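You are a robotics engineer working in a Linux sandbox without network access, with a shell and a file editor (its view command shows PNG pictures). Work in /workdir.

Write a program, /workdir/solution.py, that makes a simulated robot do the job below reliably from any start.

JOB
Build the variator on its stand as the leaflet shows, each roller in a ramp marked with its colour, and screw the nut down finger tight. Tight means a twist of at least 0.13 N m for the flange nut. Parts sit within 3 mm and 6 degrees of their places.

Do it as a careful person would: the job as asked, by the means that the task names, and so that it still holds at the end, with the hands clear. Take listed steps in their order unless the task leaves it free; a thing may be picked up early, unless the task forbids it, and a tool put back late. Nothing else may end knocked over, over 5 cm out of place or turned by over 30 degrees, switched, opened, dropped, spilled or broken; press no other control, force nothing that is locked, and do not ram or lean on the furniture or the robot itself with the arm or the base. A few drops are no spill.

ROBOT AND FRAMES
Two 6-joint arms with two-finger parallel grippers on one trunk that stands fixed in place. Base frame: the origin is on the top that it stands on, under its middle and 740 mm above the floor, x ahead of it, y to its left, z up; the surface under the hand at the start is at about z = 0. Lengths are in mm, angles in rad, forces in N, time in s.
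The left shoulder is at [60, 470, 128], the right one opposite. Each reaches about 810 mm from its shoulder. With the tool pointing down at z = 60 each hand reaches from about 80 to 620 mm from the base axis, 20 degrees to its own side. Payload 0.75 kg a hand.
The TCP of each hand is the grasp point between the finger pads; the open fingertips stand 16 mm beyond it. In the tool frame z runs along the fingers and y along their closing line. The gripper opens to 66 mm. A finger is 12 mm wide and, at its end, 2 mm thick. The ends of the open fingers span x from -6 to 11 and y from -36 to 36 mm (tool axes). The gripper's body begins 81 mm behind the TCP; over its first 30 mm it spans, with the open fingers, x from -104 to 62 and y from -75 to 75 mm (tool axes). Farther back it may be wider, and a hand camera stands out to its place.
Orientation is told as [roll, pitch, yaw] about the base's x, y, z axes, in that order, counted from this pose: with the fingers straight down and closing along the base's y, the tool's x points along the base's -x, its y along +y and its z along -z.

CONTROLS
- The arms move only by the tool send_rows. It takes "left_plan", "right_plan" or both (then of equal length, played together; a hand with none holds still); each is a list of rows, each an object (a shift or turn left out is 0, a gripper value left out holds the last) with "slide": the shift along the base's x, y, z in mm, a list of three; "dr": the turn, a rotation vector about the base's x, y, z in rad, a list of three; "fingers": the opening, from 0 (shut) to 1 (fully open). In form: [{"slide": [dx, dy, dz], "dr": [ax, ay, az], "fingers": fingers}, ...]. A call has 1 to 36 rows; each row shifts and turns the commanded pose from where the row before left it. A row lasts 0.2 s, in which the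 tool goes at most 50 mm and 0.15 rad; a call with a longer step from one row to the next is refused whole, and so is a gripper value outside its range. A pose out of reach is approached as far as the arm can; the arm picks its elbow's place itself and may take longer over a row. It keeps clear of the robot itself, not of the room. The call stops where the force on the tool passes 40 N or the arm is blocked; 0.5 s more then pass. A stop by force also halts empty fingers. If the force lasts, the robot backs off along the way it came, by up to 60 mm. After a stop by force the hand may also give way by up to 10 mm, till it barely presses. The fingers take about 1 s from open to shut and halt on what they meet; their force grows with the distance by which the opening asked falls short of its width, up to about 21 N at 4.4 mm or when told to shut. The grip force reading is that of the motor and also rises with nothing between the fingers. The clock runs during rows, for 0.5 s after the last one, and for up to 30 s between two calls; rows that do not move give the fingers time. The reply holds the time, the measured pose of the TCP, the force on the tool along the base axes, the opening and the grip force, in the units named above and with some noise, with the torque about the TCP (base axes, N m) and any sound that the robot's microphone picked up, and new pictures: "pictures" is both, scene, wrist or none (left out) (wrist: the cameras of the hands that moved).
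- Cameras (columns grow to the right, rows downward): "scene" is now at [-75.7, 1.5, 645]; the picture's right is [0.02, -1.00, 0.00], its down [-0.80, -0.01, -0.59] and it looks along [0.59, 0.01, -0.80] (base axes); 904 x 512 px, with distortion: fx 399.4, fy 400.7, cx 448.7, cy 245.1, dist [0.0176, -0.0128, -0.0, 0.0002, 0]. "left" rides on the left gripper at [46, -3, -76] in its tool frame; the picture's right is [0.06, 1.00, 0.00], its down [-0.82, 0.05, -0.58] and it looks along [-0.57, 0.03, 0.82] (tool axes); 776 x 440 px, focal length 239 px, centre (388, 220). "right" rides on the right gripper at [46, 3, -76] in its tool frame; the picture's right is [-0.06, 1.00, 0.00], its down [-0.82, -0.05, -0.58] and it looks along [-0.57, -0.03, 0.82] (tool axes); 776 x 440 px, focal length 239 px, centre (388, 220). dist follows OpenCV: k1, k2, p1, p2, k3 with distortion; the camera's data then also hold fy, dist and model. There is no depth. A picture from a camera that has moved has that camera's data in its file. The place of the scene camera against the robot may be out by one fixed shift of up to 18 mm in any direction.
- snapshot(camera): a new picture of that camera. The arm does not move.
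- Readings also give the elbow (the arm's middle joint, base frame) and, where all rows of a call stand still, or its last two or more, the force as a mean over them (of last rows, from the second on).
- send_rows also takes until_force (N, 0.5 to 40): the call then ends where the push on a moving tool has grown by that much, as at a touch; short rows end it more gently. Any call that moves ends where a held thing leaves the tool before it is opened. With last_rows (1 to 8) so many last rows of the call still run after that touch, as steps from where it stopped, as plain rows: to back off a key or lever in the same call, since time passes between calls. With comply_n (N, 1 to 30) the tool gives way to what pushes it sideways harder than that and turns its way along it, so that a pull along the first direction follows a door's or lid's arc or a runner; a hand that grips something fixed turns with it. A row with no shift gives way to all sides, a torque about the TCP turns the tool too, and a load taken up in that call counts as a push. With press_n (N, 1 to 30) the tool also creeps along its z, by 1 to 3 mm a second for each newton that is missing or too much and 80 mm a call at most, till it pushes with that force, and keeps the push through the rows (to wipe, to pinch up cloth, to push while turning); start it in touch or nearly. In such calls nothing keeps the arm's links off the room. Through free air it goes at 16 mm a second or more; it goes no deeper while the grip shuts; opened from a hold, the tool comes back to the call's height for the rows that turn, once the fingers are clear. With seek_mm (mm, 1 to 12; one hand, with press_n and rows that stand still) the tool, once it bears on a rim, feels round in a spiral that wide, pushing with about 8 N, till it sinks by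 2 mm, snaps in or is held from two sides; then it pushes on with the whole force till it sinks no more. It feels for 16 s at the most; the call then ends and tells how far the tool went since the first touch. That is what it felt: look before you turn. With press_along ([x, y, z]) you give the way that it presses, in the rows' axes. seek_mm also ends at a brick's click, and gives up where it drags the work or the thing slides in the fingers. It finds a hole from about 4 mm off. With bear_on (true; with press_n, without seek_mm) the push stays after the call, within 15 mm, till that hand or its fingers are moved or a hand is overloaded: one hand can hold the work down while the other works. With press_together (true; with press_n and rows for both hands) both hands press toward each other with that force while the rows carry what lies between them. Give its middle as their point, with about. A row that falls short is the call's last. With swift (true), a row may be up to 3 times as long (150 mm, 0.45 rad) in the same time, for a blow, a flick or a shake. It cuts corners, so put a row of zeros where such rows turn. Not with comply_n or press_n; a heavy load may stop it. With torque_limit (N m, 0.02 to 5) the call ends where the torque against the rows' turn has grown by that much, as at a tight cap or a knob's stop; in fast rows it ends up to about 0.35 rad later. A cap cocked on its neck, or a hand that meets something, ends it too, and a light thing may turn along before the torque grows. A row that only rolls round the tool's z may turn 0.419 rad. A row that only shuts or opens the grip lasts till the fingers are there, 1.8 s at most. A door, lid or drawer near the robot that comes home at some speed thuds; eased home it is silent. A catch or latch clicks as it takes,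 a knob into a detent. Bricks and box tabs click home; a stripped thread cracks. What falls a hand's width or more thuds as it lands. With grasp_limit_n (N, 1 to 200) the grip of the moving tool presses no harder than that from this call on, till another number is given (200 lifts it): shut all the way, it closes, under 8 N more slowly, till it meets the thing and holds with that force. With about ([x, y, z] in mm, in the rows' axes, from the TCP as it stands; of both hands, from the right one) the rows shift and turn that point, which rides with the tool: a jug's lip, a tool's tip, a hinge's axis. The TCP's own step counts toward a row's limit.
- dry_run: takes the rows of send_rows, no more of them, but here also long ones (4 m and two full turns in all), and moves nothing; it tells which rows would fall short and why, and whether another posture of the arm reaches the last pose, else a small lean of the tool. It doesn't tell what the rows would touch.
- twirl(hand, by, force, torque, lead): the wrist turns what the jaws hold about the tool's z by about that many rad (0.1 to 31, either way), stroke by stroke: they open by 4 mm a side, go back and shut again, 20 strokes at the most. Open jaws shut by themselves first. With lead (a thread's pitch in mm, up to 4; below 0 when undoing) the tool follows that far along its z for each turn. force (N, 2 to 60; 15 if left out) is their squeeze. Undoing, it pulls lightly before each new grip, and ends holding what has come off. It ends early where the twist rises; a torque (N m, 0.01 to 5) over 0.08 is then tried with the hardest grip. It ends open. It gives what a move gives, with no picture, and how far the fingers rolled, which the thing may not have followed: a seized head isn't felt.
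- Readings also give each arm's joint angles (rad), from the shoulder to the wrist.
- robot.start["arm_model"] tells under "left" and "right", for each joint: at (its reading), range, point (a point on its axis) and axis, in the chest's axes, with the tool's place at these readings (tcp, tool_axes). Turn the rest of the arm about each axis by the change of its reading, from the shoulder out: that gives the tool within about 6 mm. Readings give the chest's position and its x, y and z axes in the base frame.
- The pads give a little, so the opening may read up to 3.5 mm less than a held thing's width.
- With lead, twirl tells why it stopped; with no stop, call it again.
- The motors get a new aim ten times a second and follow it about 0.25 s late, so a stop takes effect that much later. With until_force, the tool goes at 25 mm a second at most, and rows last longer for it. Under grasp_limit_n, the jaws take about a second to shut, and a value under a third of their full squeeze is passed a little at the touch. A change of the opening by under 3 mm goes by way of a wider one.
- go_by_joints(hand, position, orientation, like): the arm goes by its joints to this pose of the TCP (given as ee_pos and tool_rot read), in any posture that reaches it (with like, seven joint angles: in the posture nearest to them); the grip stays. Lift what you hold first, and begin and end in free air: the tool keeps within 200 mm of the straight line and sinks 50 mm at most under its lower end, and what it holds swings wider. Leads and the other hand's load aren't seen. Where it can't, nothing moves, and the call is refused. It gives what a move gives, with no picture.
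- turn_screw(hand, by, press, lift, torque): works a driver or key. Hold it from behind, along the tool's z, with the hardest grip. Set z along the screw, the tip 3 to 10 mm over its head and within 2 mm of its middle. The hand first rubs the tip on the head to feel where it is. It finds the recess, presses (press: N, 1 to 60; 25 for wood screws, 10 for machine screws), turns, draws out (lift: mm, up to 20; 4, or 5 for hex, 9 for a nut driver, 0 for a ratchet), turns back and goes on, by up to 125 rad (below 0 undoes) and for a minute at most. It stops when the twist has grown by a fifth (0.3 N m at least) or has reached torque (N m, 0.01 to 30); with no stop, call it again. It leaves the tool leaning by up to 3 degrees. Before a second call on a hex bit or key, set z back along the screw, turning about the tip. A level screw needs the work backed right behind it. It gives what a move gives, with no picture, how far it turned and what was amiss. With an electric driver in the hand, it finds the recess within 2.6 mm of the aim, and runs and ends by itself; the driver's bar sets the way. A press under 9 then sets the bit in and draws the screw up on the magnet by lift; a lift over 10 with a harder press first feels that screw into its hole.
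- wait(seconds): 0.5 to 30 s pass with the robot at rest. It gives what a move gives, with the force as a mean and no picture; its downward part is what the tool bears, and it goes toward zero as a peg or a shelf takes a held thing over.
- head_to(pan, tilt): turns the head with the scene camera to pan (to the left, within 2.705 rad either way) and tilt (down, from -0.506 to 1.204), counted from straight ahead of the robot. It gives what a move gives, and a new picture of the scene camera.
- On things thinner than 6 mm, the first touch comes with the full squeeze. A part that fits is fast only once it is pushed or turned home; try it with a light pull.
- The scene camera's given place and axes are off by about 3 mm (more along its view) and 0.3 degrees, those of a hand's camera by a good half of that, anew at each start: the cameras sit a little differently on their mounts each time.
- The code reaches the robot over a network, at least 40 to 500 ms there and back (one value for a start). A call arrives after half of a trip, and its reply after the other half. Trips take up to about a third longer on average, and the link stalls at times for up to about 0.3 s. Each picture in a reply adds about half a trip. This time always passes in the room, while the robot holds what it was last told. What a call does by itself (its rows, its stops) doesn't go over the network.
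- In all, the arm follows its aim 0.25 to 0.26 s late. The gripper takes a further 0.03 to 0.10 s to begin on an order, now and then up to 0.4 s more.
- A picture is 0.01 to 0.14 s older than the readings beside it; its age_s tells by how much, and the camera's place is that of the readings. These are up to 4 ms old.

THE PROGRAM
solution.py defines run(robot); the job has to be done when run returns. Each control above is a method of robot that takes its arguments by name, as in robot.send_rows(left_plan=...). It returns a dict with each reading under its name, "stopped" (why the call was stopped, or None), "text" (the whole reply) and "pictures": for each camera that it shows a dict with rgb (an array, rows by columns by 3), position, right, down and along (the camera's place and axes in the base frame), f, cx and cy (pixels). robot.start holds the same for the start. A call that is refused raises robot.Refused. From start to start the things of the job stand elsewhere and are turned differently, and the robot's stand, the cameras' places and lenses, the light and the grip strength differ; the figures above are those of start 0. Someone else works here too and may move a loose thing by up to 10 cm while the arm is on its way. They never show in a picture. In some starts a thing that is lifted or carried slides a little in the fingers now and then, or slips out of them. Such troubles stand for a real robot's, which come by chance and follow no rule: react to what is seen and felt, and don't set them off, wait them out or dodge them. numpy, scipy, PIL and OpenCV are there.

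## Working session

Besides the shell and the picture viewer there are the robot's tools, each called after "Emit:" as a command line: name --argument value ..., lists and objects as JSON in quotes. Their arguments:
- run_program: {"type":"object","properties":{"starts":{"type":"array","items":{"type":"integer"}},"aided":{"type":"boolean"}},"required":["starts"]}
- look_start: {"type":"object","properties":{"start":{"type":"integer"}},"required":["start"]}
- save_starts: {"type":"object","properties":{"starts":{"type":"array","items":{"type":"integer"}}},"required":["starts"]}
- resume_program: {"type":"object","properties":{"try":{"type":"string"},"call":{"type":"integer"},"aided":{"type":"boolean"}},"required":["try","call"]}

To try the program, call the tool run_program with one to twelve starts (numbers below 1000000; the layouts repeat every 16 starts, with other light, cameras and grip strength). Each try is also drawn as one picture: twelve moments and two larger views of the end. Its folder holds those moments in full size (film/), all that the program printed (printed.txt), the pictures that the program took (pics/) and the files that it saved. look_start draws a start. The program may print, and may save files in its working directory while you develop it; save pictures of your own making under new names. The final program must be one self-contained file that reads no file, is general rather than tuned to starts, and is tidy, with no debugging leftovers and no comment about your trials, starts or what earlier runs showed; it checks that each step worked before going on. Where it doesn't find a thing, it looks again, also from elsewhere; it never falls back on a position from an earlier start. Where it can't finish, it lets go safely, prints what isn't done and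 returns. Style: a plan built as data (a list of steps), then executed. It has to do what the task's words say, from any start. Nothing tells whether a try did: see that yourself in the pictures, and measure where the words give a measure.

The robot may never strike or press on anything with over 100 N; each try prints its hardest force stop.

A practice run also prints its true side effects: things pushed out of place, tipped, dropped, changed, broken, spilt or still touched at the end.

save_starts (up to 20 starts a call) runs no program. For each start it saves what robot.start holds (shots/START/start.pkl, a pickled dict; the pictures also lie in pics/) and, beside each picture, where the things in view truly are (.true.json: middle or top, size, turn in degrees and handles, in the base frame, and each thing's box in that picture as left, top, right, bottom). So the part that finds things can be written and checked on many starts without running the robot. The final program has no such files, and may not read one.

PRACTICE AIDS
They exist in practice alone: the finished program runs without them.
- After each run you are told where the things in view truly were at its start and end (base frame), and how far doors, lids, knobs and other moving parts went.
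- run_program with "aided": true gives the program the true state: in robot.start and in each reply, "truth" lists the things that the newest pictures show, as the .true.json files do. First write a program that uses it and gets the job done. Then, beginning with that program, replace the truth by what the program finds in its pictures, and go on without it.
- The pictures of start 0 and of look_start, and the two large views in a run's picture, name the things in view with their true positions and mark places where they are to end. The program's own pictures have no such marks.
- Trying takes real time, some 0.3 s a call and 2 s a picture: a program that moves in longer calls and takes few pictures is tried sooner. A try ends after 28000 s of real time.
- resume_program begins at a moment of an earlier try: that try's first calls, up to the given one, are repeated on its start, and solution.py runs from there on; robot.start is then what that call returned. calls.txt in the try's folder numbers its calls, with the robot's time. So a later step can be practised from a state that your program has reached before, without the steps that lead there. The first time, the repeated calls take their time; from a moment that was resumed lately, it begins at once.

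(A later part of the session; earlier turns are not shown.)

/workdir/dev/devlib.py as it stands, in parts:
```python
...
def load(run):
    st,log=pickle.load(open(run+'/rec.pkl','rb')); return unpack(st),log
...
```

```bash
cd /workdir && python - <<'E'
import pickle,numpy as np
np.set_printoptions(precision=1,suppress=True,linewidth=200)
for d,a,b in (('032_start153',229,262),('032_start147',283,312)):
    st,log=pickle.load(open(f'runs/{d}/rec.pkl','rb'))
    print(d)
    for i in range(a,b):
        n,args,r=log[i]
        if 'right_ee_pos' in r: print(i+1,n,np.array(r['right_ee_pos']),np.array(r['right_wrist_force']),r['right_width'])
E
awk '$2>=270 && $2<=316' runs/032_start147/out.txt | cut -c1-150 | head -40
```

```text
032_start153
230 send_rows [322.6 -73.3  79. ] [ 6.3  8.5 -2.4] 13.0
231 send_rows [321.6 -72.5  80.1] [ 3.9  4.1 -4.6] 13.0
232 send_rows [323.2 -70.4  76.4] [1.2 1.4 5.1] 13.0
234 send_rows [322.6 -71.8  75.2] [2.  2.9 7.8] 13.0
235 send_rows [323.9 -69.8  76.2] [ -7.9 -12.6   0. ] 13.0
236 send_rows [324.5 -70.1  75.6] [7.4 9.4 9. ] 13.0
237 send_rows [324.3 -70.2  75.6] [3.6 2.7 7.4] 13.0
238 send_rows [324.1 -70.3  75.5] [ 3.9  5.8 10.4] 13.0
239 send_rows [324.  -70.5  75.5] [4.3 5.7 8.9] 13.0
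240 send_rows [324.  -70.5  75.5] [3.7 5.3 9.4] 13.0
241 send_rows [324.7 -70.6  75.7] [4.1 4.7 9.4] 13.0
242 send_rows [324.8 -69.6  76.3] [ 1.3 -0.3  8.2] 13.0
243 send_rows [323.8 -69.8  76. ] [3.8 2.8 8.5] 13.0
244 send_rows [321.5 -71.3  74.9] [1.3 2.3 4.7] 13.0
245 send_rows [322.7 -73.1  74.7] [2.5 2.5 4.8] 13.0
246 send_rows [322.9 -72.3  75.4] [1.4 1.2 5. ] 13.0
247 send_rows [323.7 -70.2  76.4] [1.  1.6 8.3] 13.0
248 send_rows [326.1 -70.4  76. ] [2.2 2.3 8.6] 13.0
249 send_rows [324.5 -68.8  76.5] [0.5 1.2 7.9] 13.0
250 send_rows [323.4 -69.3  75.7] [ 5.2  4.1 12.1] 13.0
251 send_rows [319.5 -70.6  74.4] [0.2 0.4 4.1] 13.0
252 send_rows [322.9 -74.5  75.5] [ 5.4  5.8 12.6] 13.0
253 send_rows [323.  -73.6  75.8] [-4.2 -4.8  3.2] 13.0
254 send_rows [323.9 -72.   73.9] [-0.7 -1.8  3.9] 13.0
255 send_rows [323.2 -71.5  90.4] [ 0.2 -1.1 -7.4] 13.0
256 send_rows [323.6 -70.8  91.8] [0.9 1.9 5.3] 13.0
257 send_rows [323.  -71.5  81.8] [1.5 1.6 5.4] 13.0
258 send_rows [322.2 -71.1  80.8] [-5.7 -9.8 -0.8] 13.0
259 send_rows [322.5 -71.4  79.9] [-5.2 -8.1  0.4] 13.0
260 send_rows [323.  -70.8  71.9] [1.5 1.7 4.9] 13.0
261 send_rows [322.7 -70.9  68.9] [1.2 2.5 4.6] 13.0
262 send_rows [323.  -70.7  68.8] [ 0.8  0.8 -0.6] 13.0
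032_start147
284 send_rows [294.  -55.8 110.6] [1.5 3.  4.3] 16.0
285 send_rows [294.1 -55.1 103.1] [1.6 3.6 4. ] 16.1
286 send_rows [294.1 -55.1 102.9] [ 2.8  6.8 15.4] 16.0
287 send_rows [294.2 -55.1 102.9] [-0.7  0.3 14.8] 16.0
288 send_rows [294.2 -55.1 102.9] [-4.6 -8.  11.3] 16.0
289 send_rows [294.3 -55.  102.9] [ 1.3 -0.6 14.3] 16.0
290 send_rows [294.3 -54.9 102.9] [ 3.8  4.6 16.6] 16.0
291 send_rows [294.3 -54.9 102.9] [ 2.1  3.9 17.2] 16.0
292 send_rows [294.3 -54.9 102.9] [-3.2 -4.9 12.9] 16.0
293 send_rows [294.4 -54.7 102.9] [ -8.  -13.2   7.5] 16.0
294 send_rows [294.5 -54.6 102.8] [-1.5  2.  18.7] 16.0
295 send_rows [294.6 -54.6 102.6] [-1.3 -0.2 18.3] 16.0
296 send_rows [294.8 -54.2 102.6] [ 0.3  1.9 16.5] 16.0
297 send_rows [294.4 -54.3 102.6] [-2.7 -2.9 10.8] 16.0
298 send_rows [294.9 -54.2 102.5] [ 2.   5.3 17.5] 16.0
299 send_rows [295.  -54.5 102.5] [ 1.9  7.6 16.8] 16.0
300 send_rows [295.1 -54.4 102.5] [-2.1 -1.  12.3] 16.0
301 send_rows [295.1 -54.3 102.5] [ 0.8  7.4 18.1] 16.0
302 send_rows [295.2 -53.8 102.5] [-2.7 -1.4 12.8] 16.0
303 send_rows [294.7 -53.5 102.5] [ 3.1  6.  17.4] 16.0
304 send_rows [294.6 -54.  102.4] [ 5.1  8.2 17. ] 16.0
305 send_rows [294.7 -54.3 102.4] [ 4.6  9.  17.3] 16.0
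306 send_rows [295.  -54.3 102.4] [ 3.4  8.8 17. ] 16.0
307 send_rows [295.4 -53.9 102.3] [-0.3  5.2 17.8] 16.0
308 send_rows [295.3 -53.8 102.3] [ 2.4  5.4 14.5] 16.0
309 send_rows [295.3 -53.8 102.3] [ 4.6 11.4 10.1] 16.0
310 send_rows [294.2 -56.7 101.5] [-5.9 -8.7 -2.7] 16.0
311 send_rows [294.2 -56.6 101.5] [-2.7 -6.8 -5.4] 16.0
312 send_rows [294.5 -57.  101.7] [-3.3 -8.5 -3.8] 30.1
 461 270      set_fingers ->  34 w 34.2
 462 271    inspect flange nut [ 415.4 -172.8   15.8]
 467 272      #119 flange nut fit[ 415.6 -171.2    8.6]<t0 y8> sh0.97 n72 d [ 0.2  1.6 -7.2]
 467 272    inspect -> (right [ 415.6 -171.2    8.6]<t0 y8>) 
 467 272    pick right flange nut [ 415.6 -171.2    8.6]<t0 y8> [ 416.4 -170.6   30.3]<t0 y38>
 471 274      #120 nut fit[ 415.6 -171.8    9.3]<t0 y9> sh0.93 n81 d [-0.  -0.5  0.7]
 478 279      settle ->  [ 0.1 -0.1 -0. ]
 478 280      #121 nut fit[ 415.5 -171.8    9.9]<t0 y9> sh0.93 n80 d [-0.1 -0.1  0.6]
 479 281      set_fingers ->  0 w 16.0
 481 282      #122 nut fit[ 1.3 -0.  21.1]<t1 y30> sh0.83 n54 d [ 0.2 -0.   0. ]
 484 283    #123 covered_pulley fit[292.4 -73.1  53. ]<t0 y35> sh0.60 n212 d [-0.3  0.3 -0. ]
 484 283    line_up  5.30
 484 283      #124 nut fit[ 1.8  0.  21.6]<t1 y30> sh0.70 n54 d [0.5 0.1 0.4]
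 484 283      #125 covered_pulley fit[292.4 -73.   53. ]<t0 y35> sh0.62 n216 d [0. 0. 0.]
 486 284      settle ->  [ 0.3  0.4 -0.7]
 486 284    lower [292.4 -73.   82.1]<t0 y35> -3.00
 489 286    lower ->  gap 1.3 []
 489 286    feel_in [292.4 -73.   82.1]<t0 y35>
 530 307    feel_in -> False 
 530 307    lower [292.4 -73.   82.1]<t0 y35> -3.00
 532 308    lower ->  gap 0.7 []
 538 310    roll ->  q 2.80 lag 0.003 twist 0.08 z 103.6
 540 312    set_fingers ->  30 w 30.1
 540 312  nut_is_on
 543 313    #126 covered_pulley fit[293.1 -71.5  52.8]<t0 y34> sh0.78 n300 d [ 0.6  1.5 -0.2]
 543 313    #127 nut fit[293.  -70.8  82.2]<t0 y55> sh0.97 n71 d [-0.   0.7  7.6]
 543 313  nut_is_on -> True 
 543 313  tighten_nut
 551 315      roll ->  q -2.58 lag -0.020 twist 0.04 z 116.7
 551 315      #128 covered_pulley fit[293.2 -71.5  53.1]<t0 y35> sh0.74 n246 d [ 0.1 -0.   0.2]
 551 315      #129 nut fit[293.  -71.1  81.4]<t0 y56> sh0.85 n80 d [-0.2  0.4  6.6]
```

```bash
cd /workdir && cat src/3_shapes.py src/5_bench.py
```

```text
# ---------------------------------------------------------------- the things, as edge models
# Each takes the eye's place in the thing's own frame, whose origin is the middle of its foot.

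BOARD = np.array([130.0, 330.0, 10.0])             # half depth, half width, top
LEAFLET_RISE = unit(np.array([0.5, 0.0, 1.0]))
BASE = np.array([50.0, 65.0, 13.4])                # the same of the stand's base
SHAFT_TOP = 78.0
CORE = 6.5                                         # the radius of a roller's brass core
WALL_TOP = 17.1                                    # of the ramps' walls, over the pulley's foot


def board(eye):
    sides = []
    for normal, half, span in ((X, 130, 330), (-X, 130, 330), (Y, 330, 130), (-Y, 330, 130)):
        middle, across = half * normal + BOARD[2] * Z, span * np.cross(Z, normal)
        sides.append(line(middle - across, middle + across, normal, -BLUE, span // 6, 0.02))
    return join(sides)


def leaflet(eye):
    sides = [line(s * 210 * Y, s * 210 * Y + 200 * LEAFLET_RISE, s * Y, LIGHT, 15) for s in (-1, 1)]
    return join(sides + [line(-210 * Y, 210 * Y, -X, LIGHT, 40, 0.03)])


def stand_base(eye):
    sides = []
    for normal, half, span in ((X, 50, 65), (-X, 50, 65), (Y, 65, 50), (-Y, 65, 50)):
        middle = half * normal + (1.1 if eye @ normal > half else 13.4) * Z
        across = span * np.cross(Z, normal)
        sides.append(line(middle - across, middle + across, normal, BLUE, 24, 0.05))
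    return join(sides)


def shaft_end(eye):
    return join([flanks(5.95, 67, 75, eye, ANY, 5), near_side(ring(5.4, 76.7, ANY, 24), eye, False)])


def bare_stand(eye):
    low = join([stand_base(eye), ring(21.3, 22.6, -BLUE, 40), ring(13.1, 22.6, LIGHT, 24, -1)])
    return join([unhidden(low, eye, 8.5, 13, 78), flanks(7.3, 33, 61, eye, ANY, 10), shaft_end(eye)])


def sleeved_stand(eye):
    low = unhidden(join([stand_base(eye), ring(21.3, 22.6, -BLUE, 40)]), eye, 13, 13, 55)
    return join([unhidden(low, eye, 8.5, 13, 78), shaft_end(eye)])


def sleeve(eye):
    steep = abs(eye[2] - 19) > norm(eye[:2])
    parts = [flanks(12, 2, 36, eye, ANY, 6 if steep else 16)]
    for end, side in ((0, -1), (38, 1)):
        facing = side * (eye[2] - end) > 0.2 * norm(eye[:2])
        if facing or not steep:
            parts.append(near_side(ring(12, end - 1.1 * side, LIGHT if steep else ANY, 32), eye))
        if facing:
            parts += [ring(10.6, end, ANY, 32), ring(7.35, end - 1.2 * side, LIGHT if steep else ANY, 24, -1)]
    return join(parts)


def pulley_sixth(tone):
    """One ramp, along x: the edges on the rim, and those down in the dish."""
    rim = [ring(radius, 27, step, count, outward, span)
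           for radius, outward in ((54.55, 1), (52.2, -1))
           for step, count, span in ((tone, 4, (-6.3, 6.3)), (ANY, 6, (10, 50)))]
    dish = [line([x, -5.85, z], [x, 5.85, z], out, tone, 4, 0.15) for x, z, out in ((39.05, 9.5, -X), (49.85, 12.1, X))]
    for side in (-1, 1):
        end = toward(side * 7.9 * DEG)
        rim.append(line(52.2 * end + 27 * Z, 54.55 * end + 27 * Z, side * Y, tone, 2, 0.35))
        dish.append(line([39.05, side * 5.85, 9.5], [49.85, side * 5.85, 12.1], side * Y, tone, 4, 0.15))
        dish += [line([22, side * y, WALL_TOP], [48, side * y, WALL_TOP], out * side * Y, LIGHT, 5)
                 for y, out in ((8.85, -1), (10.55, 1))]
    return join(rim), join(dish)


PULLEY_RIM, PULLEY_DISH = (join([turned(pulley_sixth((RED, GREEN)[k % 2])[level], k * 60 * DEG) for k in range(6)])
                           for level in (0, 1))


def pulley_rim(eye):
    return join([PULLEY_RIM, unhidden(ring(57, 2.95, ANY, 48), eye, 55.3, 4, 27)])


def pulley(eye):
    dish = unhidden(PULLEY_DISH, eye, 16.5, 11, 28)
    at_rim = dish.points + (27 - dish.points[:, 2:]) / (eye[2] - dish.points[:, 2:]) * (eye - dish.points)
    return join([pulley_rim(eye), keep(dish, np.linalg.norm(at_rim[:, :2], axis=1) < 51.5),
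                 ring(15.9, 28, LIGHT, 24), ring(13.8, 28, BRASS, 24)])


def roller(tone):
    def shape(eye):
        parts = [flanks(8.65, 0, 13.3, eye, tone, 8)]
        for end, side in ((0, -1), (13.3, 1)):
            averted = side * (eye[2] - end) < 0
            rim = near_side(ring(8.65, end, tone, 28), eye, averted)
            parts.append(rim._replace(out=rim.out * 0.01 + side * Z) if averted else rim)
            if side * (eye[2] - end) > 0.15 * norm(eye[:2]):
                parts.append(near_side(ring(CORE, end, tone, 24, -1), eye))
        return join(parts)
    return shape


def plate(eye):
    parts = [ring(7.57, 20.5, LIGHT, 24, -1), near_side(ring(13.77, 20.5, LIGHT, 32), eye)]
    for angle in np.array([30, 150, 270]) * DEG:
        local = turn(-angle * Z) @ eye
        slide = [ring(50.6, 1, BRASS, 20, 1, (12, 108)), line([42.9, -2.8, 7.25], [42.9, 2.8, 7.25], X, ANY, 2, 0.3)]
        if local[0] > 39.2:
            slide.append(line([39.2, -6.9, 7.25], [39.2, 6.9, 7.25], -X, -BRASS, 6))
        for side in (-1, 1):
            y, slot = side * 6.9, side * 2.8
            flank = ([39.2, y, 7.25], [47.3, y, 7.25]) if side * local[1] < 6.9 else ([39.2, y, 5.1], [49.3, y, 1.5])
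            slide += [line(*flank, side * Y, -BRASS, 5),
                      line([42.9, slot, 7.25], [50.35, slot, 7.25], -side * Y, ANY, 3, 0.25),
                      line([50.35, slot, 7.25], [50.35, y, 7.25], X, ANY, 2, 0.3)]
        parts.append(turned(join(slide), angle))
    return join(parts)


def covered_pulley(eye):
    """The ramp plate, with the pulley's rim under it."""
    down = (PULLEY.seat - PLATE.seat) * Z
    rim = pulley_rim(eye - down)
    return join([plate(eye), rim._replace(points=rim.points + down)])


def nut(eye):
    """From as near as the fingertips, the feet of its flats show too, and its bore need not be dark."""
    near = norm(eye) < 120
    parts = [ring(5.5, 11.6, ANY if near else LIGHT, 20, -1), unhidden(ring(12, 1.6, ANY, 32), eye, 9.9, 3, 11.6)]
    for angle in np.arange(6) * 60 * DEG:
        heights = [11.6, 2.4] if near and eye @ toward(angle) > 22 else [11.6]
        parts += [turned(line([8.5, -4.9, z], [8.5, 4.9, z], X, ANY, 5, 0.2), angle) for z in heights]
    return join(parts)


def fingertips(width):
    def shape(eye):
        parts = []
        for side in (-1, 1):
            tip, heel, back, edge = FINGER * [1, side, 1] + side * width / 2 * Y
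            parts += [line(tip, heel, -side * Y, DARK, 8, 0.2),
                      line(heel, heel + 0.6 * (back - heel), -side * Y, DARK, 16, 0.07),
                      line(tip, tip + 0.55 * (edge - tip), X + Z, DARK, 16)]
        return join(parts)
    return shape


# ---------------------------------------------------------------- the parts

# A way of lying on the bench: the tilt, the height of the middle, and the headings and spins that
# look different, all angles in degrees.
Rest = namedtuple("Rest", "tilt lift headings spins")

# body: the radius, top and bore of the cylinders that enclose it. width: between the fingers, across its axis.
# grip: the height on its axis at which it is held, pad: that point's x in the tool frame, and depth:
# how far the fingertips go beyond it. seat: the height of its foot on the stand, and entries: how far
# above the seat it meets something that it has to slip over. proof: the share of its edges that has
# to be found before a thing is taken for it.
class Kind(namedtuple("Kind", "name shape body width grip pad depth seat entries proof rests")):
    @property
    def radius(self):
        return max(radius for radius, _, _ in self.body)

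    @property
    def height(self):
        return max(top for _, top, _ in self.body)

    @property
    def is_disc(self):
        return self.radius > 2 * self.height


SLEEVE = Kind("sleeve", sleeve, [(12, 38, 0)], 24, 28, 3.4, 6, 16.5, [61.5], 0.62,
              [Rest(0, 19, [0], [0]), Rest(90, 12, range(0, 180, 12), [0])])
PULLEY = Kind("pulley", pulley, [(57, WALL_TOP, 0), (57, 27, 51), (16, 28, 0)], 31.8, 24, 3.4, 4.5, 24.2, [54], 0.42,
              [Rest(0, 14, [0], range(0, 120, 8))])
PLATE = Kind("ramp plate", plate, [(51, 7.3, 0), (14, 20.5, 0)], 27.5, 17.4, 3.4, 3.5, 43.6, [28.5, 11], 0.42,
             [Rest(0, 10.2, [0], range(0, 120, 8))])
NUT = Kind("flange nut", nut, [(12, 3, 0), (9.8, 11.6, 0)], 17, 7.6, 1.0, 2.4, 65.4, [5.3], 0.62,
           [Rest(0, 5.8, [0], [0, 20, 40]), Rest(35, 8, range(0, 360, 30), [0, 30])])
ROLLERS = RED_ROLLER, GREEN_ROLLER = [
    Kind(name, roller(tone), [(8.65, 13.3, 0)], 17.3, 6.65, 3.4, 1.5, None, [7], 0.52,
         [Rest(90, 8.65, range(0, 180, 15), [0]), Rest(0, 6.65, [0], [0])])
    for name, tone in (("red roller", RED), ("green roller", GREEN))]
KINDS = [SLEEVE, PULLEY, PLATE, NUT] + ROLLERS

ANY_WAY = [8, 8, 8, 0.2, 0.2, 0.2]                             # the slack for a part that lies askew


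def middle_of(kind, pose):
    return pose.points(kind.height / 2 * Z)


def stands(pose):
    return abs(pose.axis[2]) > 0.6


def end_for_end(kind, pose):
    return pose @ Pose(kind.height * Z, turn(np.pi * X))


def slightly_spun(kind, pose):
    return [spun(pose, a * DEG) for a in range(-24, 25, 4)] if kind.is_disc else [pose]


def slack_of(kind, pose, shift):
    """How far a fit may stray from this pose: a small part that lies flat is taken to stay so."""
    askew = abs(wrap(pose.tilt, np.pi / 2)) > 0.2
    lean = 0.2 if askew else 0.1 if kind.is_disc else 0.03
    return [shift, shift, 3, lean, lean, 0.2]


def best_fit(view, shape, poses, radius, slack, allowed=None):
    """Scans these poses over the allowed level shifts up to the radius, and fits the likeliest ones."""
    pixel = norm(poses[0].p - view.camera.p) / view.focal[0]
    step = max(1.3 * pixel, radius / 26)
    shifts = disc(radius, step)
    if allowed:
        shifts = shifts[allowed(shifts)]
    if len(shifts) == 0:
        return Fit(poses[0], 0.0, 0)
    scores = scan(view, shape, poses, shifts, 0.8 * step / pixel)
    reach = int(2 + 2 * step / pixel)
    fits = []
    for _ in range(3):
        i, j = np.unravel_index(scores.argmax(), scores.shape)
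        fits.append(fit_shape(view, shape, poses[i].shifted(shifts[j]), slack, (reach, reach, 3, 2, 2)))
        scores[i, np.linalg.norm(shifts - shifts[j], axis=1) < 3 * step] = 0
    return max(fits, key=share_of)


def weighed(view, kind, fit):
    """A fit counts for less where much of the part is hidden, and a nut's for nothing if it is seen edge on."""
    edge_on = kind is NUT and unit(view.camera.p - fit.pose.p) @ fit.pose.axis < 0.35
    return fit._replace(share=0.0 if edge_on else fit.share * min(fit.count / 32, 1))


def search(view, kind, rests, spot, radius, floors, bears=None):
    """The best fit of a part that lies in one of these ways near the line of sight to this spot.
    bears tells at which points one of the floors is to be reckoned with."""
    fits = []
    for rest, floor in product(rests, floors):
        middle = view.along_sight(spot, floor + rest.lift)
        turns = [turn(a * DEG * Z) @ turn(rest.tilt * DEG * Y) @ turn(b * DEG * Z)
                 for a in rest.headings for b in rest.spins]
        poses = [Pose(middle - R[:, 2] * kind.height / 2, R) for R in turns]
        allowed = bears and (lambda shifts: bears(floor, middle + shifts))
        fit = best_fit(view, kind.shape, poses, radius, slack_of(kind, poses[0], 8), allowed)
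        fits.append(weighed(view, kind, fit))
    return max(fits, key=share_of)


def search_askew(view, kind, spot, heights):
    """The best fit of a part that has fallen near this spot, and may lean on something in any way."""
    tilts = range(0, 50, 14) if kind.is_disc else range(0, 50 if kind is NUT else 90, 22)
    spins = kind.rests[0].spins[::3] if kind.is_disc else [0, 30] if kind is NUT else [0]
    rests = [Rest(tilt, 0, np.linspace(0, 360, 1 + int(16 * np.sin(tilt * DEG)), endpoint=False), spins)
             for tilt in tilts]
    patches = [(spot, 95)] if kind.is_disc else [(spot + shift, 42) for shift in disc(50, 50)]
    best = max((search(view, kind, rests, aim, radius, heights) for aim, radius in patches), key=share_of)
    poses = [spun(best.pose, a * DEG) for a in kind.rests[0].spins]
    return max(best, weighed(view, kind, best_fit(view, kind.shape, poses, 6, ANY_WAY)), key=share_of)


# ---------------------------------------------------------------- the bench, from the scene camera

# An upright cylinder that the hands keep away from.
Post = namedtuple("Post", "p radius top bore", defaults=[0])
MAST_RADIUS = 35.0
ROBOT_POSTS = [Post(np.zeros(3), 66, 40)] + [
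    Post(np.array([60.0, y, 0]), radius, top) for y in (-470, 470) for radius, top in ((128, 30), (85, 170))]
RAIL_TOP = 13.5                                                # the rollers lie between low rails
SAME_SPOT = 22.0
CELL = 2.0                                                     # the side of a cell of the chart


def grid(xs, ys, step):
    """A level grid of points at the height of the board's top."""
    return np.stack(np.meshgrid(np.arange(*xs, step), np.arange(*ys, step), [BOARD[2]], indexing="ij"), -1)[:, :, 0]


def blurred(image, mm):
    return cv2.GaussianBlur(image.astype(np.float32), (0, 0), mm / CELL)


def stand_out(chart):
    """How far each cell's colour departs from its surroundings; long straight edges don't count."""
    changes = []
    for size in ((41, 1, 1), (1, 41, 1)):
        plain = median_filter(chart, size=size)
        changes.append(np.linalg.norm(chart - plain, axis=2) / (plain.mean(2) + 10))
    return np.minimum(*changes)


class Bench:
    """Where the board, the stand and the leaflet are, and where the parts seem to lie."""

    def __init__(self, picture):
        view, area = View(picture), grid((50, 600), (-540, 400), CELL)
        size = tuple(int(2 * half / CELL) for half in BOARD[1::-1])
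        wood = cv2.boxFilter(view.warmth(area), -1, size, borderType=cv2.BORDER_CONSTANT)
        middle = flat(area[np.unravel_index(wood.argmax(), wood.shape)])

        poses = [upright(middle + dz * Z, a * DEG) for a in range(-12, 13, 2) for dz in (-12, 0, 12)]
        top = best_fit(view, board, poses, 40, [30, 30, 30, 1e-3, 1e-3, 0.1])
        self.board = upright(flat(top.pose.p), top.pose.yaw)
        self.camera_error = top.pose.p[2] * Z
        view = self.view_of(picture)

        self.area = self.board.points(grid((-290, 260), (-480, 450), CELL))
        self.rails, self.spots, self.parts, self.laid = [], {}, [], []
        self.built = [(22, 23, 0), (10, SHAFT_TOP, 0)]           # the cylinders that rise from the stand
        self.stand = self.find_stand(view)
        if top.share < 0.4 or self.stand is None:
            raise Failed("the board with the stand is not in view")

        behind = self.board.points((BOARD[0] + 50) * X)
        poses = [upright(behind + y * Y, a * DEG) for a in range(-12, 13, 3) for y in (-100, 0, 100)]
        sheet = best_fit(view, leaflet, poses, 70, [30, 30, 1, 0.01, 0.05, 0.1])
        keep_off = self.board @ upright((BOARD[0] + 15) * X)      # all behind the board, if the sheet isn't made out
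        self.leaflet = sheet.pose if sheet.share > 0.3 else keep_off

    def view_of(self, picture):
        return View(picture, camera_of(picture).shifted(-self.camera_error))

    def find_stand(self, view):
        """The stand's pose, by its blue base, or None."""
        def shape(eye):
            part = stand_base(eye)
            for radius, top, _ in self.built:
                part = unhidden(part, eye, radius, BASE[2], top)
            return part

        warmth = blurred(view.warmth(self.area), 25) + (self.off_board(self.area) > 60)
        bluest = self.area[np.unravel_index(warmth.argmin(), warmth.shape)]
        poses = [upright(bluest, self.board.yaw + a * DEG) for a in range(-90, 90, 10)]
        base = best_fit(view, shape, poses, 50, [20, 20, 0.1, 1e-3, 1e-3, 0.1])
        return upright(flat(base.pose.p) + BOARD[2] * Z, base.pose.yaw) if base.share > 0.4 else None

    @property
    def fixtures(self):
        return ROBOT_POSTS + self.rails + [Post(self.stand.p, r, BOARD[2] + top, bore) for r, top, bore in self.built]

    # -- heights

    def off_board(self, points):
        """How far these points lie beyond the board's edge; below 0 on it."""
        return np.max(abs(self.board.inverse().points(points)[..., :2]) - BOARD[:2], -1)

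    def off_base(self, points):
        return np.max(abs(self.stand.inverse().points(points)[..., :2]) - BASE[:2], -1)

    def floor(self, points, margin=0.0):
        return BOARD[2] * (self.off_board(points) < margin) + BASE[2] * (self.off_base(points) < margin)

    def bears(self, height, points):
        """Whether a thing with its middle over these points may lie at this height."""
        return (self.floor(points, -7) <= height) & (height <= self.floor(points, 7))

    def ground(self, points, margin, but=None):
        """The height of what stands under these points, or within the margin of them, leaving out
        the part at the spot `but`."""
        height = self.floor(points, margin)
        sheet = self.leaflet.inverse().points(points)
        slope = (sheet[..., 0] + margin + 5) * LEAFLET_RISE[2] / LEAFLET_RISE[0]
        height = np.maximum(height, np.minimum(slope, 275) * (abs(sheet[..., 1]) < 215 + margin))
        for post in self.fixtures + self.others(but):
            away = np.hypot(points[..., 0] - post.p[0], points[..., 1] - post.p[1])
            height = np.maximum(height, post.top * (away < post.radius + margin) * (away >= post.bore - margin))
        return height

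    # -- the loose parts

    def hide_likenesses(self, view):
        """Masks what could be taken for a loose part: the leaflet's pictures and the rollers that are laid."""
        view.hide(self.leaflet.points([s * 215 * Y + t * LEAFLET_RISE for s in (-1, 1) for t in (-3, 300)]))
        for roller in self.laid:
            view.hide(roller.points(cylinder(9.5, 14)))
        return view

    def search(self, view, kind, spot, radius):
        return search(view, kind, kind.rests, spot, radius, [0, BOARD[2], BOARD[2] + BASE[2]], self.bears)

    def others(self, spot):
        return [post for post in self.parts if spot is None or norm(flat(post.p - spot)) > SAME_SPOT]

    def forget(self, kind, spot):
        self.parts = self.others(spot)
        self.spots[kind.name] = [s for s in self.spots[kind.name] if norm(flat(s - spot)) > SAME_SPOT]

    def note(self, kind, pose):
        spot = middle_of(kind, pose)
        self.forget(kind, spot)
        self.spots[kind.name].insert(0, spot)
        radius = kind.radius if stands(pose) else np.hypot(kind.radius, kind.height / 2)
        self.parts.append(Post(spot, radius, pose.points(cylinder(kind.radius, kind.height))[:, 2].max()))

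    def peaks(self, score, least, apart, count):
        """The places where the score is highest."""
        score, found = score.copy(), []
        while len(found) < count and score.max() > least:
            found.append(self.area[np.unravel_index(score.argmax(), score.shape)])
            score[np.linalg.norm(self.area - found[-1], axis=2) < apart] = 0
        return found

    def survey(self, view, loose):
        """Lists for each kind of loose part the spots where one may lie, the likeliest first."""
        self.hide_likenesses(view)
        for post in self.fixtures:
            if post.top > RAIL_TOP:
                view.hide(flat(post.p) + cylinder(post.radius + 2, post.top))
        self.spots, self.parts = {kind.name: [] for kind in KINDS}, []
        chart = sample(view.rgb, view.project(self.area))
        self.spot_discs(view, chart, loose)
        self.spot_rollers(view, loose)
        self.spot_steel(view, chart, [kind for kind in (SLEEVE, NUT) if kind in loose])

    def in_sight(self, view, off_base):
        """The cells of the chart that the view shows, at least this far from the stand's base's edge."""
        return view.sees(view.project(self.area)) * (abs(self.off_base(self.area)) >= off_base)

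    def spot_discs(self, view, chart, loose):
        """The pulley is the busiest patch of the chart, and the ramp plate the most brassy one."""
        light = chart.sum(2) + 20
        busy = np.hypot(*np.gradient(np.log(light))) * blurred(self.in_sight(view, 4), 3) ** 8
        brass = (2 * chart[..., 1] - chart[..., 0] - chart[..., 2]) / light
        for kind, score in ((PULLEY, blurred(busy, 22)), (PLATE, blurred(brass, 20) - blurred(brass, 60))):
            spots = self.peaks(score * self.in_sight(view, 0), 0, 60, 2) if kind in loose else []
            fits = sorted((self.search(view, kind, spot, 24) for spot in spots), key=lambda fit: -fit.share)
            self.spots[kind.name] = [middle_of(kind, fit.pose) for fit in fits]
            for fit in fits[:1]:
                self.note(kind, fit.pose)
                view.hide(fit.pose.points(cylinder(kind.radius, kind.height)))

    def spot_rollers(self, view, loose):
        hue = view.hue(self.area)
        hue = blurred(hue - median_filter(hue, size=(1, 23)), 3.5) * self.in_sight(view, 5)
        for kind, sign in zip(ROLLERS, (1, -1)):
            blots = self.peaks(sign * hue, 0.13, 16, 5)
            self.spots[kind.name] = [view.along_sight(blot, self.floor(blot) + kind.radius) for blot in blots]
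            for spot in self.spots[kind.name][:loose.count(kind)]:
                self.parts.append(Post(spot, 11, spot[2] + kind.radius))
                view.hide(spot + cylinder(13, 18) - 9 * Z)

    def spot_steel(self, view, chart, kinds):
        """The sleeve and the nut are the strongest blots that are left; their shapes tell which is which."""
        blots = self.peaks(blurred(stand_out(chart) * self.in_sight(view, 0), 6), 0.08, 40, 4)
        ranks = list(range(len(blots)))
        if len(kinds) == 2 and len(blots) > 1:
            first, second = (self.search(view, SLEEVE, blot, 24).share - self.search(view, NUT, blot, 24).share
                             for blot in blots[:2])
            ranks[:2] = [1, 0] if second > first + 0.1 else [0, 1]
        for kind in kinds:
            spots = [view.along_sight(blots[i], self.floor(blots[i]) + kind.height / 2) for i in ranks]
            self.spots[kind.name] = spots
            self.parts += [Post(spot, kind.radius + 8, self.floor(spot) + kinds[0].height) for spot in spots[:1]]
            ranks[:2] = ranks[:2][::-1]

    def spots_in(self, view, loose, kind):
        """Where this kind of part may lie by a view that shows only some of the bench."""
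        glance = copy(self)
        glance.survey(view, loose)
        return glance.spots[kind.name]

    def places(self, kind, near, shoulder):
        """Free and level places for this part, in easy reach from the shoulder, the best first."""
        places = self.board.points(grid((-240, 130), (-340, 340), 8)).reshape(-1, 3)
        reach = np.linalg.norm((places - shoulder)[:, :2], axis=1)
        handy = (reach > 260) & (reach < 565) & (np.linalg.norm(places[:, :2], axis=1) > MAST_RADIUS + 95)
        places, reach = places[handy], reach[handy]
        places[:, 2] = self.floor(places)
        radius = max(kind.radius, 0.6 * kind.height)
        room = np.zeros(len(places))
        for spare in (4, 12, 25, 40):
            around = np.concatenate([ring(r, 0, ANY, 20).points for r in np.linspace(0, radius + spare, 5)])
            level = np.all(self.ground(places[:, None] + around, 4, near) == places[:, 2:], axis=1)
            room[level] = spare
        cost = np.linalg.norm(places - near, axis=1) + 3 * np.maximum(reach - 480, 0) - 6 * room
        chosen = []
        for place in places[room > 0][np.argsort(cost[room > 0])]:
            if all(norm(place - other) > 30 for other in chosen):
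                chosen.append(place)
        return chosen[:40]
```

```bash
cd /workdir && cat src/6_grips.py
```

```text
# ---------------------------------------------------------------- choosing grips and ways

HAND_BODY = np.array([[x, y, z] for x in np.linspace(-104, 62, 9) for y in np.linspace(-75, 75, 9) for z in (-81, -115)]
                     + [point for z in (-150, -200, -240) for point in ring(55, z, ANY, 12).points])
LEANS = np.array([0, 10, -10, 20, -20, 30, -30, 40, -40, 45, -45, 50]) * DEG
SPARE_OPENING, SCANT_OPENING = 18.0, 9.0                       # beyond the part's width
CRUISING = 60.0                                                # over the tallest loose part


def hand_points(opening):
    """Points on the hand's skin, in the tool frame."""
    finger = np.array([[x, opening / 2 + y, FINGERTIP[2] - back] for back in (0, 10, 22, 36, 55, 75)
                       for x in np.linspace(-1.2 - 0.38 * back, 8.9 + 0.1 * back, 2 + back // 20)
                       for y in np.linspace(0, 2.5 + 0.45 * back, 2 + back // 30)])
    return np.concatenate([finger, finger * [1, -1, 1], HAND_BODY])


def near_mast(tool, points):
    return np.linalg.norm(tool.points(points)[:, :2], axis=1).min() < MAST_RADIUS


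def backed(tool, by):
    return tool.shifted(-by * tool.axis)


def yaw_of(tool):
    return heading(tool.R[:, 1]) - np.pi / 2


def by_its_ends(held):
    """Whether a part with this pose in the tool frame has its axis along the fingers' closing line."""
    return abs(held.axis[1]) > 0.5


def between_fingers(kind, held):
    """Whether a part with this pose in the tool frame lies deep enough for the fingers to hold it."""
    return held.points(kind.grip * Z)[2] - (kind.height - kind.grip) < FINGERTIP[2] - 1


def width_of(kind, held):
    return kind.height if by_its_ends(held) else kind.width


def lies_as_fitted(kind, part):
    return not stands(part) if kind in ROLLERS else part.axis[2] > 0.6


def grip_pose(kind, part, closing, lean):
    """The tool's pose for holding a part with the fingers closing along this direction."""
    up = part.axis * np.sign(part.axis[2]) if stands(part) else Z
    down = unit(closing * (closing @ up) - up)
    R = np.c_[np.cross(closing, down), closing, down] @ turn(-lean * Y)
    as_fitted = abs(closing @ part.axis) > 0.5 if kind in ROLLERS else lies_as_fitted(kind, part)
    depth = kind.depth if as_fitted else min(6.0, kind.grip - 2)
    beyond = (depth - 5 * abs(np.sin(lean))) / np.cos(lean)
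    return Pose(part.points(kind.grip * Z) - R @ [kind.pad, 0, FINGERTIP[2] - beyond], R)


class Planner:
    """Chooses poses which the arms reach, and at which the hands touch nothing else."""

    def __init__(self, bench, builder):
        self.bench, self.builder = bench, builder

    def lack(self, tool, points, margin, but=None):
        """How much higher the tool would have to be for these points of it to be clear."""
        world = tool.points(points)
        room = 1 + 0.08 * np.clip(FINGERTIP[2] - points[:, 2], 0, 120)
        return np.max(self.bench.ground(world, margin, but) + room - world[:, 2])

    def allows(self, arm, tool, opening, margin, but):
        """Whether the hand can come in to this pose along its fingers."""
        way = [tool, backed(tool, 20), backed(tool, 40)]
        if arm.stretch(way[-1]) > REACH:
            return False
        points = hand_points(opening)
        clear = all(self.lack(pose, points, margin, but) < 0 and not near_mast(pose, points) for pose in way)
        return clear and arm.reaches(way[0], way[-1])

    def viewpoint(self, arm, spot, distance, swivel=0.0, least_lean=0.0):
        """A pose from which the fingers point at the spot, or None."""
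        points = hand_points(FULL_OPENING)
        for lean in least_lean + np.arange(0, 0.8, 0.15):
            tool = backed(Pose(spot, tool_turn(arm.bearing(spot) + swivel, lean)), distance)
            tool = tool.shifted(max(0, self.lack(tool, points, 12) + 10, CRUISING + 20 - tool.p[2]) * Z)
            if arm.reaches(tool) and not near_mast(tool, points):
                return tool
        return None

    def route(self, arm, goal):
        """Poses that lead to the goal at a height at which the hand and its load clear everything."""
        points = hand_points(arm.width if arm.hold else FULL_OPENING)
        if arm.hold:
            kind = arm.hold.kind
            load = [cylinder(radius, kind.height) for radius in np.arange(kind.radius, 0, -14)]
            points = np.concatenate([points, arm.hold.pose.points(np.concatenate(load))])
        way = [arm.true_pose(q) for q in arm.track([goal], 12.0)]
        height = max(tool.p[2] + max(self.lack(tool, points, 10) + 7, CRUISING - tool.points(points)[:, 2].min())
                     for tool in way)
        detour = [tool.shifted(50 * unit(flat(tool.p))) for tool in way if near_mast(tool, points)]
        rise, descent = ([tool] if tool.p[2] < height - 2 else [] for tool in (way[0], goal))
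        stops = rise + detour[len(detour) // 2:][:1] + descent
        return [arm.within_reach(tool.at_height(height)) for tool in stops] + [goal]

    def grips(self, arm, kind, part, leans, margin, endwise=False):
        """The poses in which this arm can take the part, by its ends or else across, the handiest first."""
        if stands(part):
            step = 60 if kind is NUT else 30 if kind.is_disc else 15
            closings = [part.R @ toward(a * DEG) for a in range(0, 360, step)]
        else:
            closing = part.axis if endwise else unit(np.cross(Z, part.axis))
            closings = [closing, -closing]
        spot, rated = middle_of(kind, part), []
        spare = SPARE_OPENING if margin > 1 else SCANT_OPENING
        for closing, lean, shallower in product(closings, leans, (0, 2, 4) if kind in ROLLERS else [0]):
            tool = backed(grip_pose(kind, part, closing, lean), shallower)
            swivel = abs(wrap(yaw_of(tool) - arm.bearing(spot)))
            rated.append((2 * abs(lean) + np.pi - tool.tilt + 0.3 * swivel + shallower, tool))
        for _, tool in sorted(rated, key=lambda pair: pair[0]):
            if self.allows(arm, tool, width_of(kind, tool.inverse() @ part) + spare, margin, spot):
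                yield tool

    def fitting_grip(self, kind, part, margins=(8, 1)):
        """A grip of the building hand with which the part can go on the stand, or None."""
        if not lies_as_fitted(kind, part):
            return None
        leans = [0.0] if kind is NUT else LEANS[abs(LEANS) < 0.4]
        return next((tool for margin in margins
                     for tool in self.grips(self.builder, kind, part, leans, margin, kind in ROLLERS)), None)

    def landing(self, arm, kind, held, places, level):
        """A pose in which a part that is held like this can be set down, with its axis level or
        upright, so that the building hand can go on with it; or None."""
        axis = TOOL_DOWN @ held.axis
        R = swing(axis, unit(flat(axis)) if level else Z) @ TOOL_DOWN
        if R[2, 2] > -0.3:
            return None
        for place in places:
            for swivel in np.array([0, 30, -30, 60, -60, 90, -90, 120, -120, 150, -150]) * DEG:
                turned_to = turn((arm.bearing(place) + swivel) * Z) @ R @ held.R
                part = Pose(place + level * (kind.radius * Z - kind.height / 2 * turned_to[:, 2]), turned_to)
                if not self.allows(arm, part @ held.inverse(), 2 * SPARE_OPENING + 12, 8, None):
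                    continue
                if lies_as_fitted(kind, part):
                    if self.fitting_grip(kind, part, [10]):
                        return part
                    break
                if next(self.grips(self.builder, kind, part, LEANS[abs(LEANS) > 0.6], 10), None):
                    return part
        return None

    def transfer(self, arm, kind, part):
        """A way of bringing a part to where, and how, the building hand needs it: the part's pose
        as it is taken, the grip, and the pose in which it is set down."""
        spot = middle_of(kind, part)
        self.bench.forget(kind, spot)
        places = self.bench.places(kind, spot, self.builder.shoulder)
        ways = [part, end_for_end(kind, part)] if kind is SLEEVE and not stands(part) else [part]
        choices = [(not stands(part), LEANS)]
        if not lies_as_fitted(kind, part):
            choices.insert(0, (stands(part), LEANS[abs(LEANS) > 0.4]))
        manners = [True, False] if kind in ROLLERS and not stands(part) else [False]
        for margin, (level, leans) in product((8, 1), choices):
            for lean, way, endwise in product(leans, ways, manners):
                for tool in islice(self.grips(arm, kind, way, [lean], margin, endwise), 2):
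                    landing = self.landing(arm, kind, tool.inverse() @ way, places, level)
                    if landing:
                        return way, tool, landing
        raise Failed(f"no way was found to take the {kind.name} from {spot.round()}")
```

```bash
cd /workdir && cat src/*.py > solution.py && python -c "import solution; print(len(solution.PLAN))" && rm -rf __pycache__ && wc -l solution.py && grep -nE "open\(|pickle|truth|print\(" solution.py; awk 'length>120' solution.py | wc -l; python -m pyflakes solution.py 2>&1 | head -5; cp solution.py v/final_033.py
```

```text
13
1900 solution.py
1884:            print(f"{step.title}: {trouble}")
1889:            print(f"checking '{step.title}': {trouble}")
1898:            print("Not done: " + "; ".join(step.title for step in PLAN[number:-1] or [step]))
1900:    print(f"The variator is built; the nut took {builder.twist:.2f} N m.")
0
python3.13: No module named pyflakes
```

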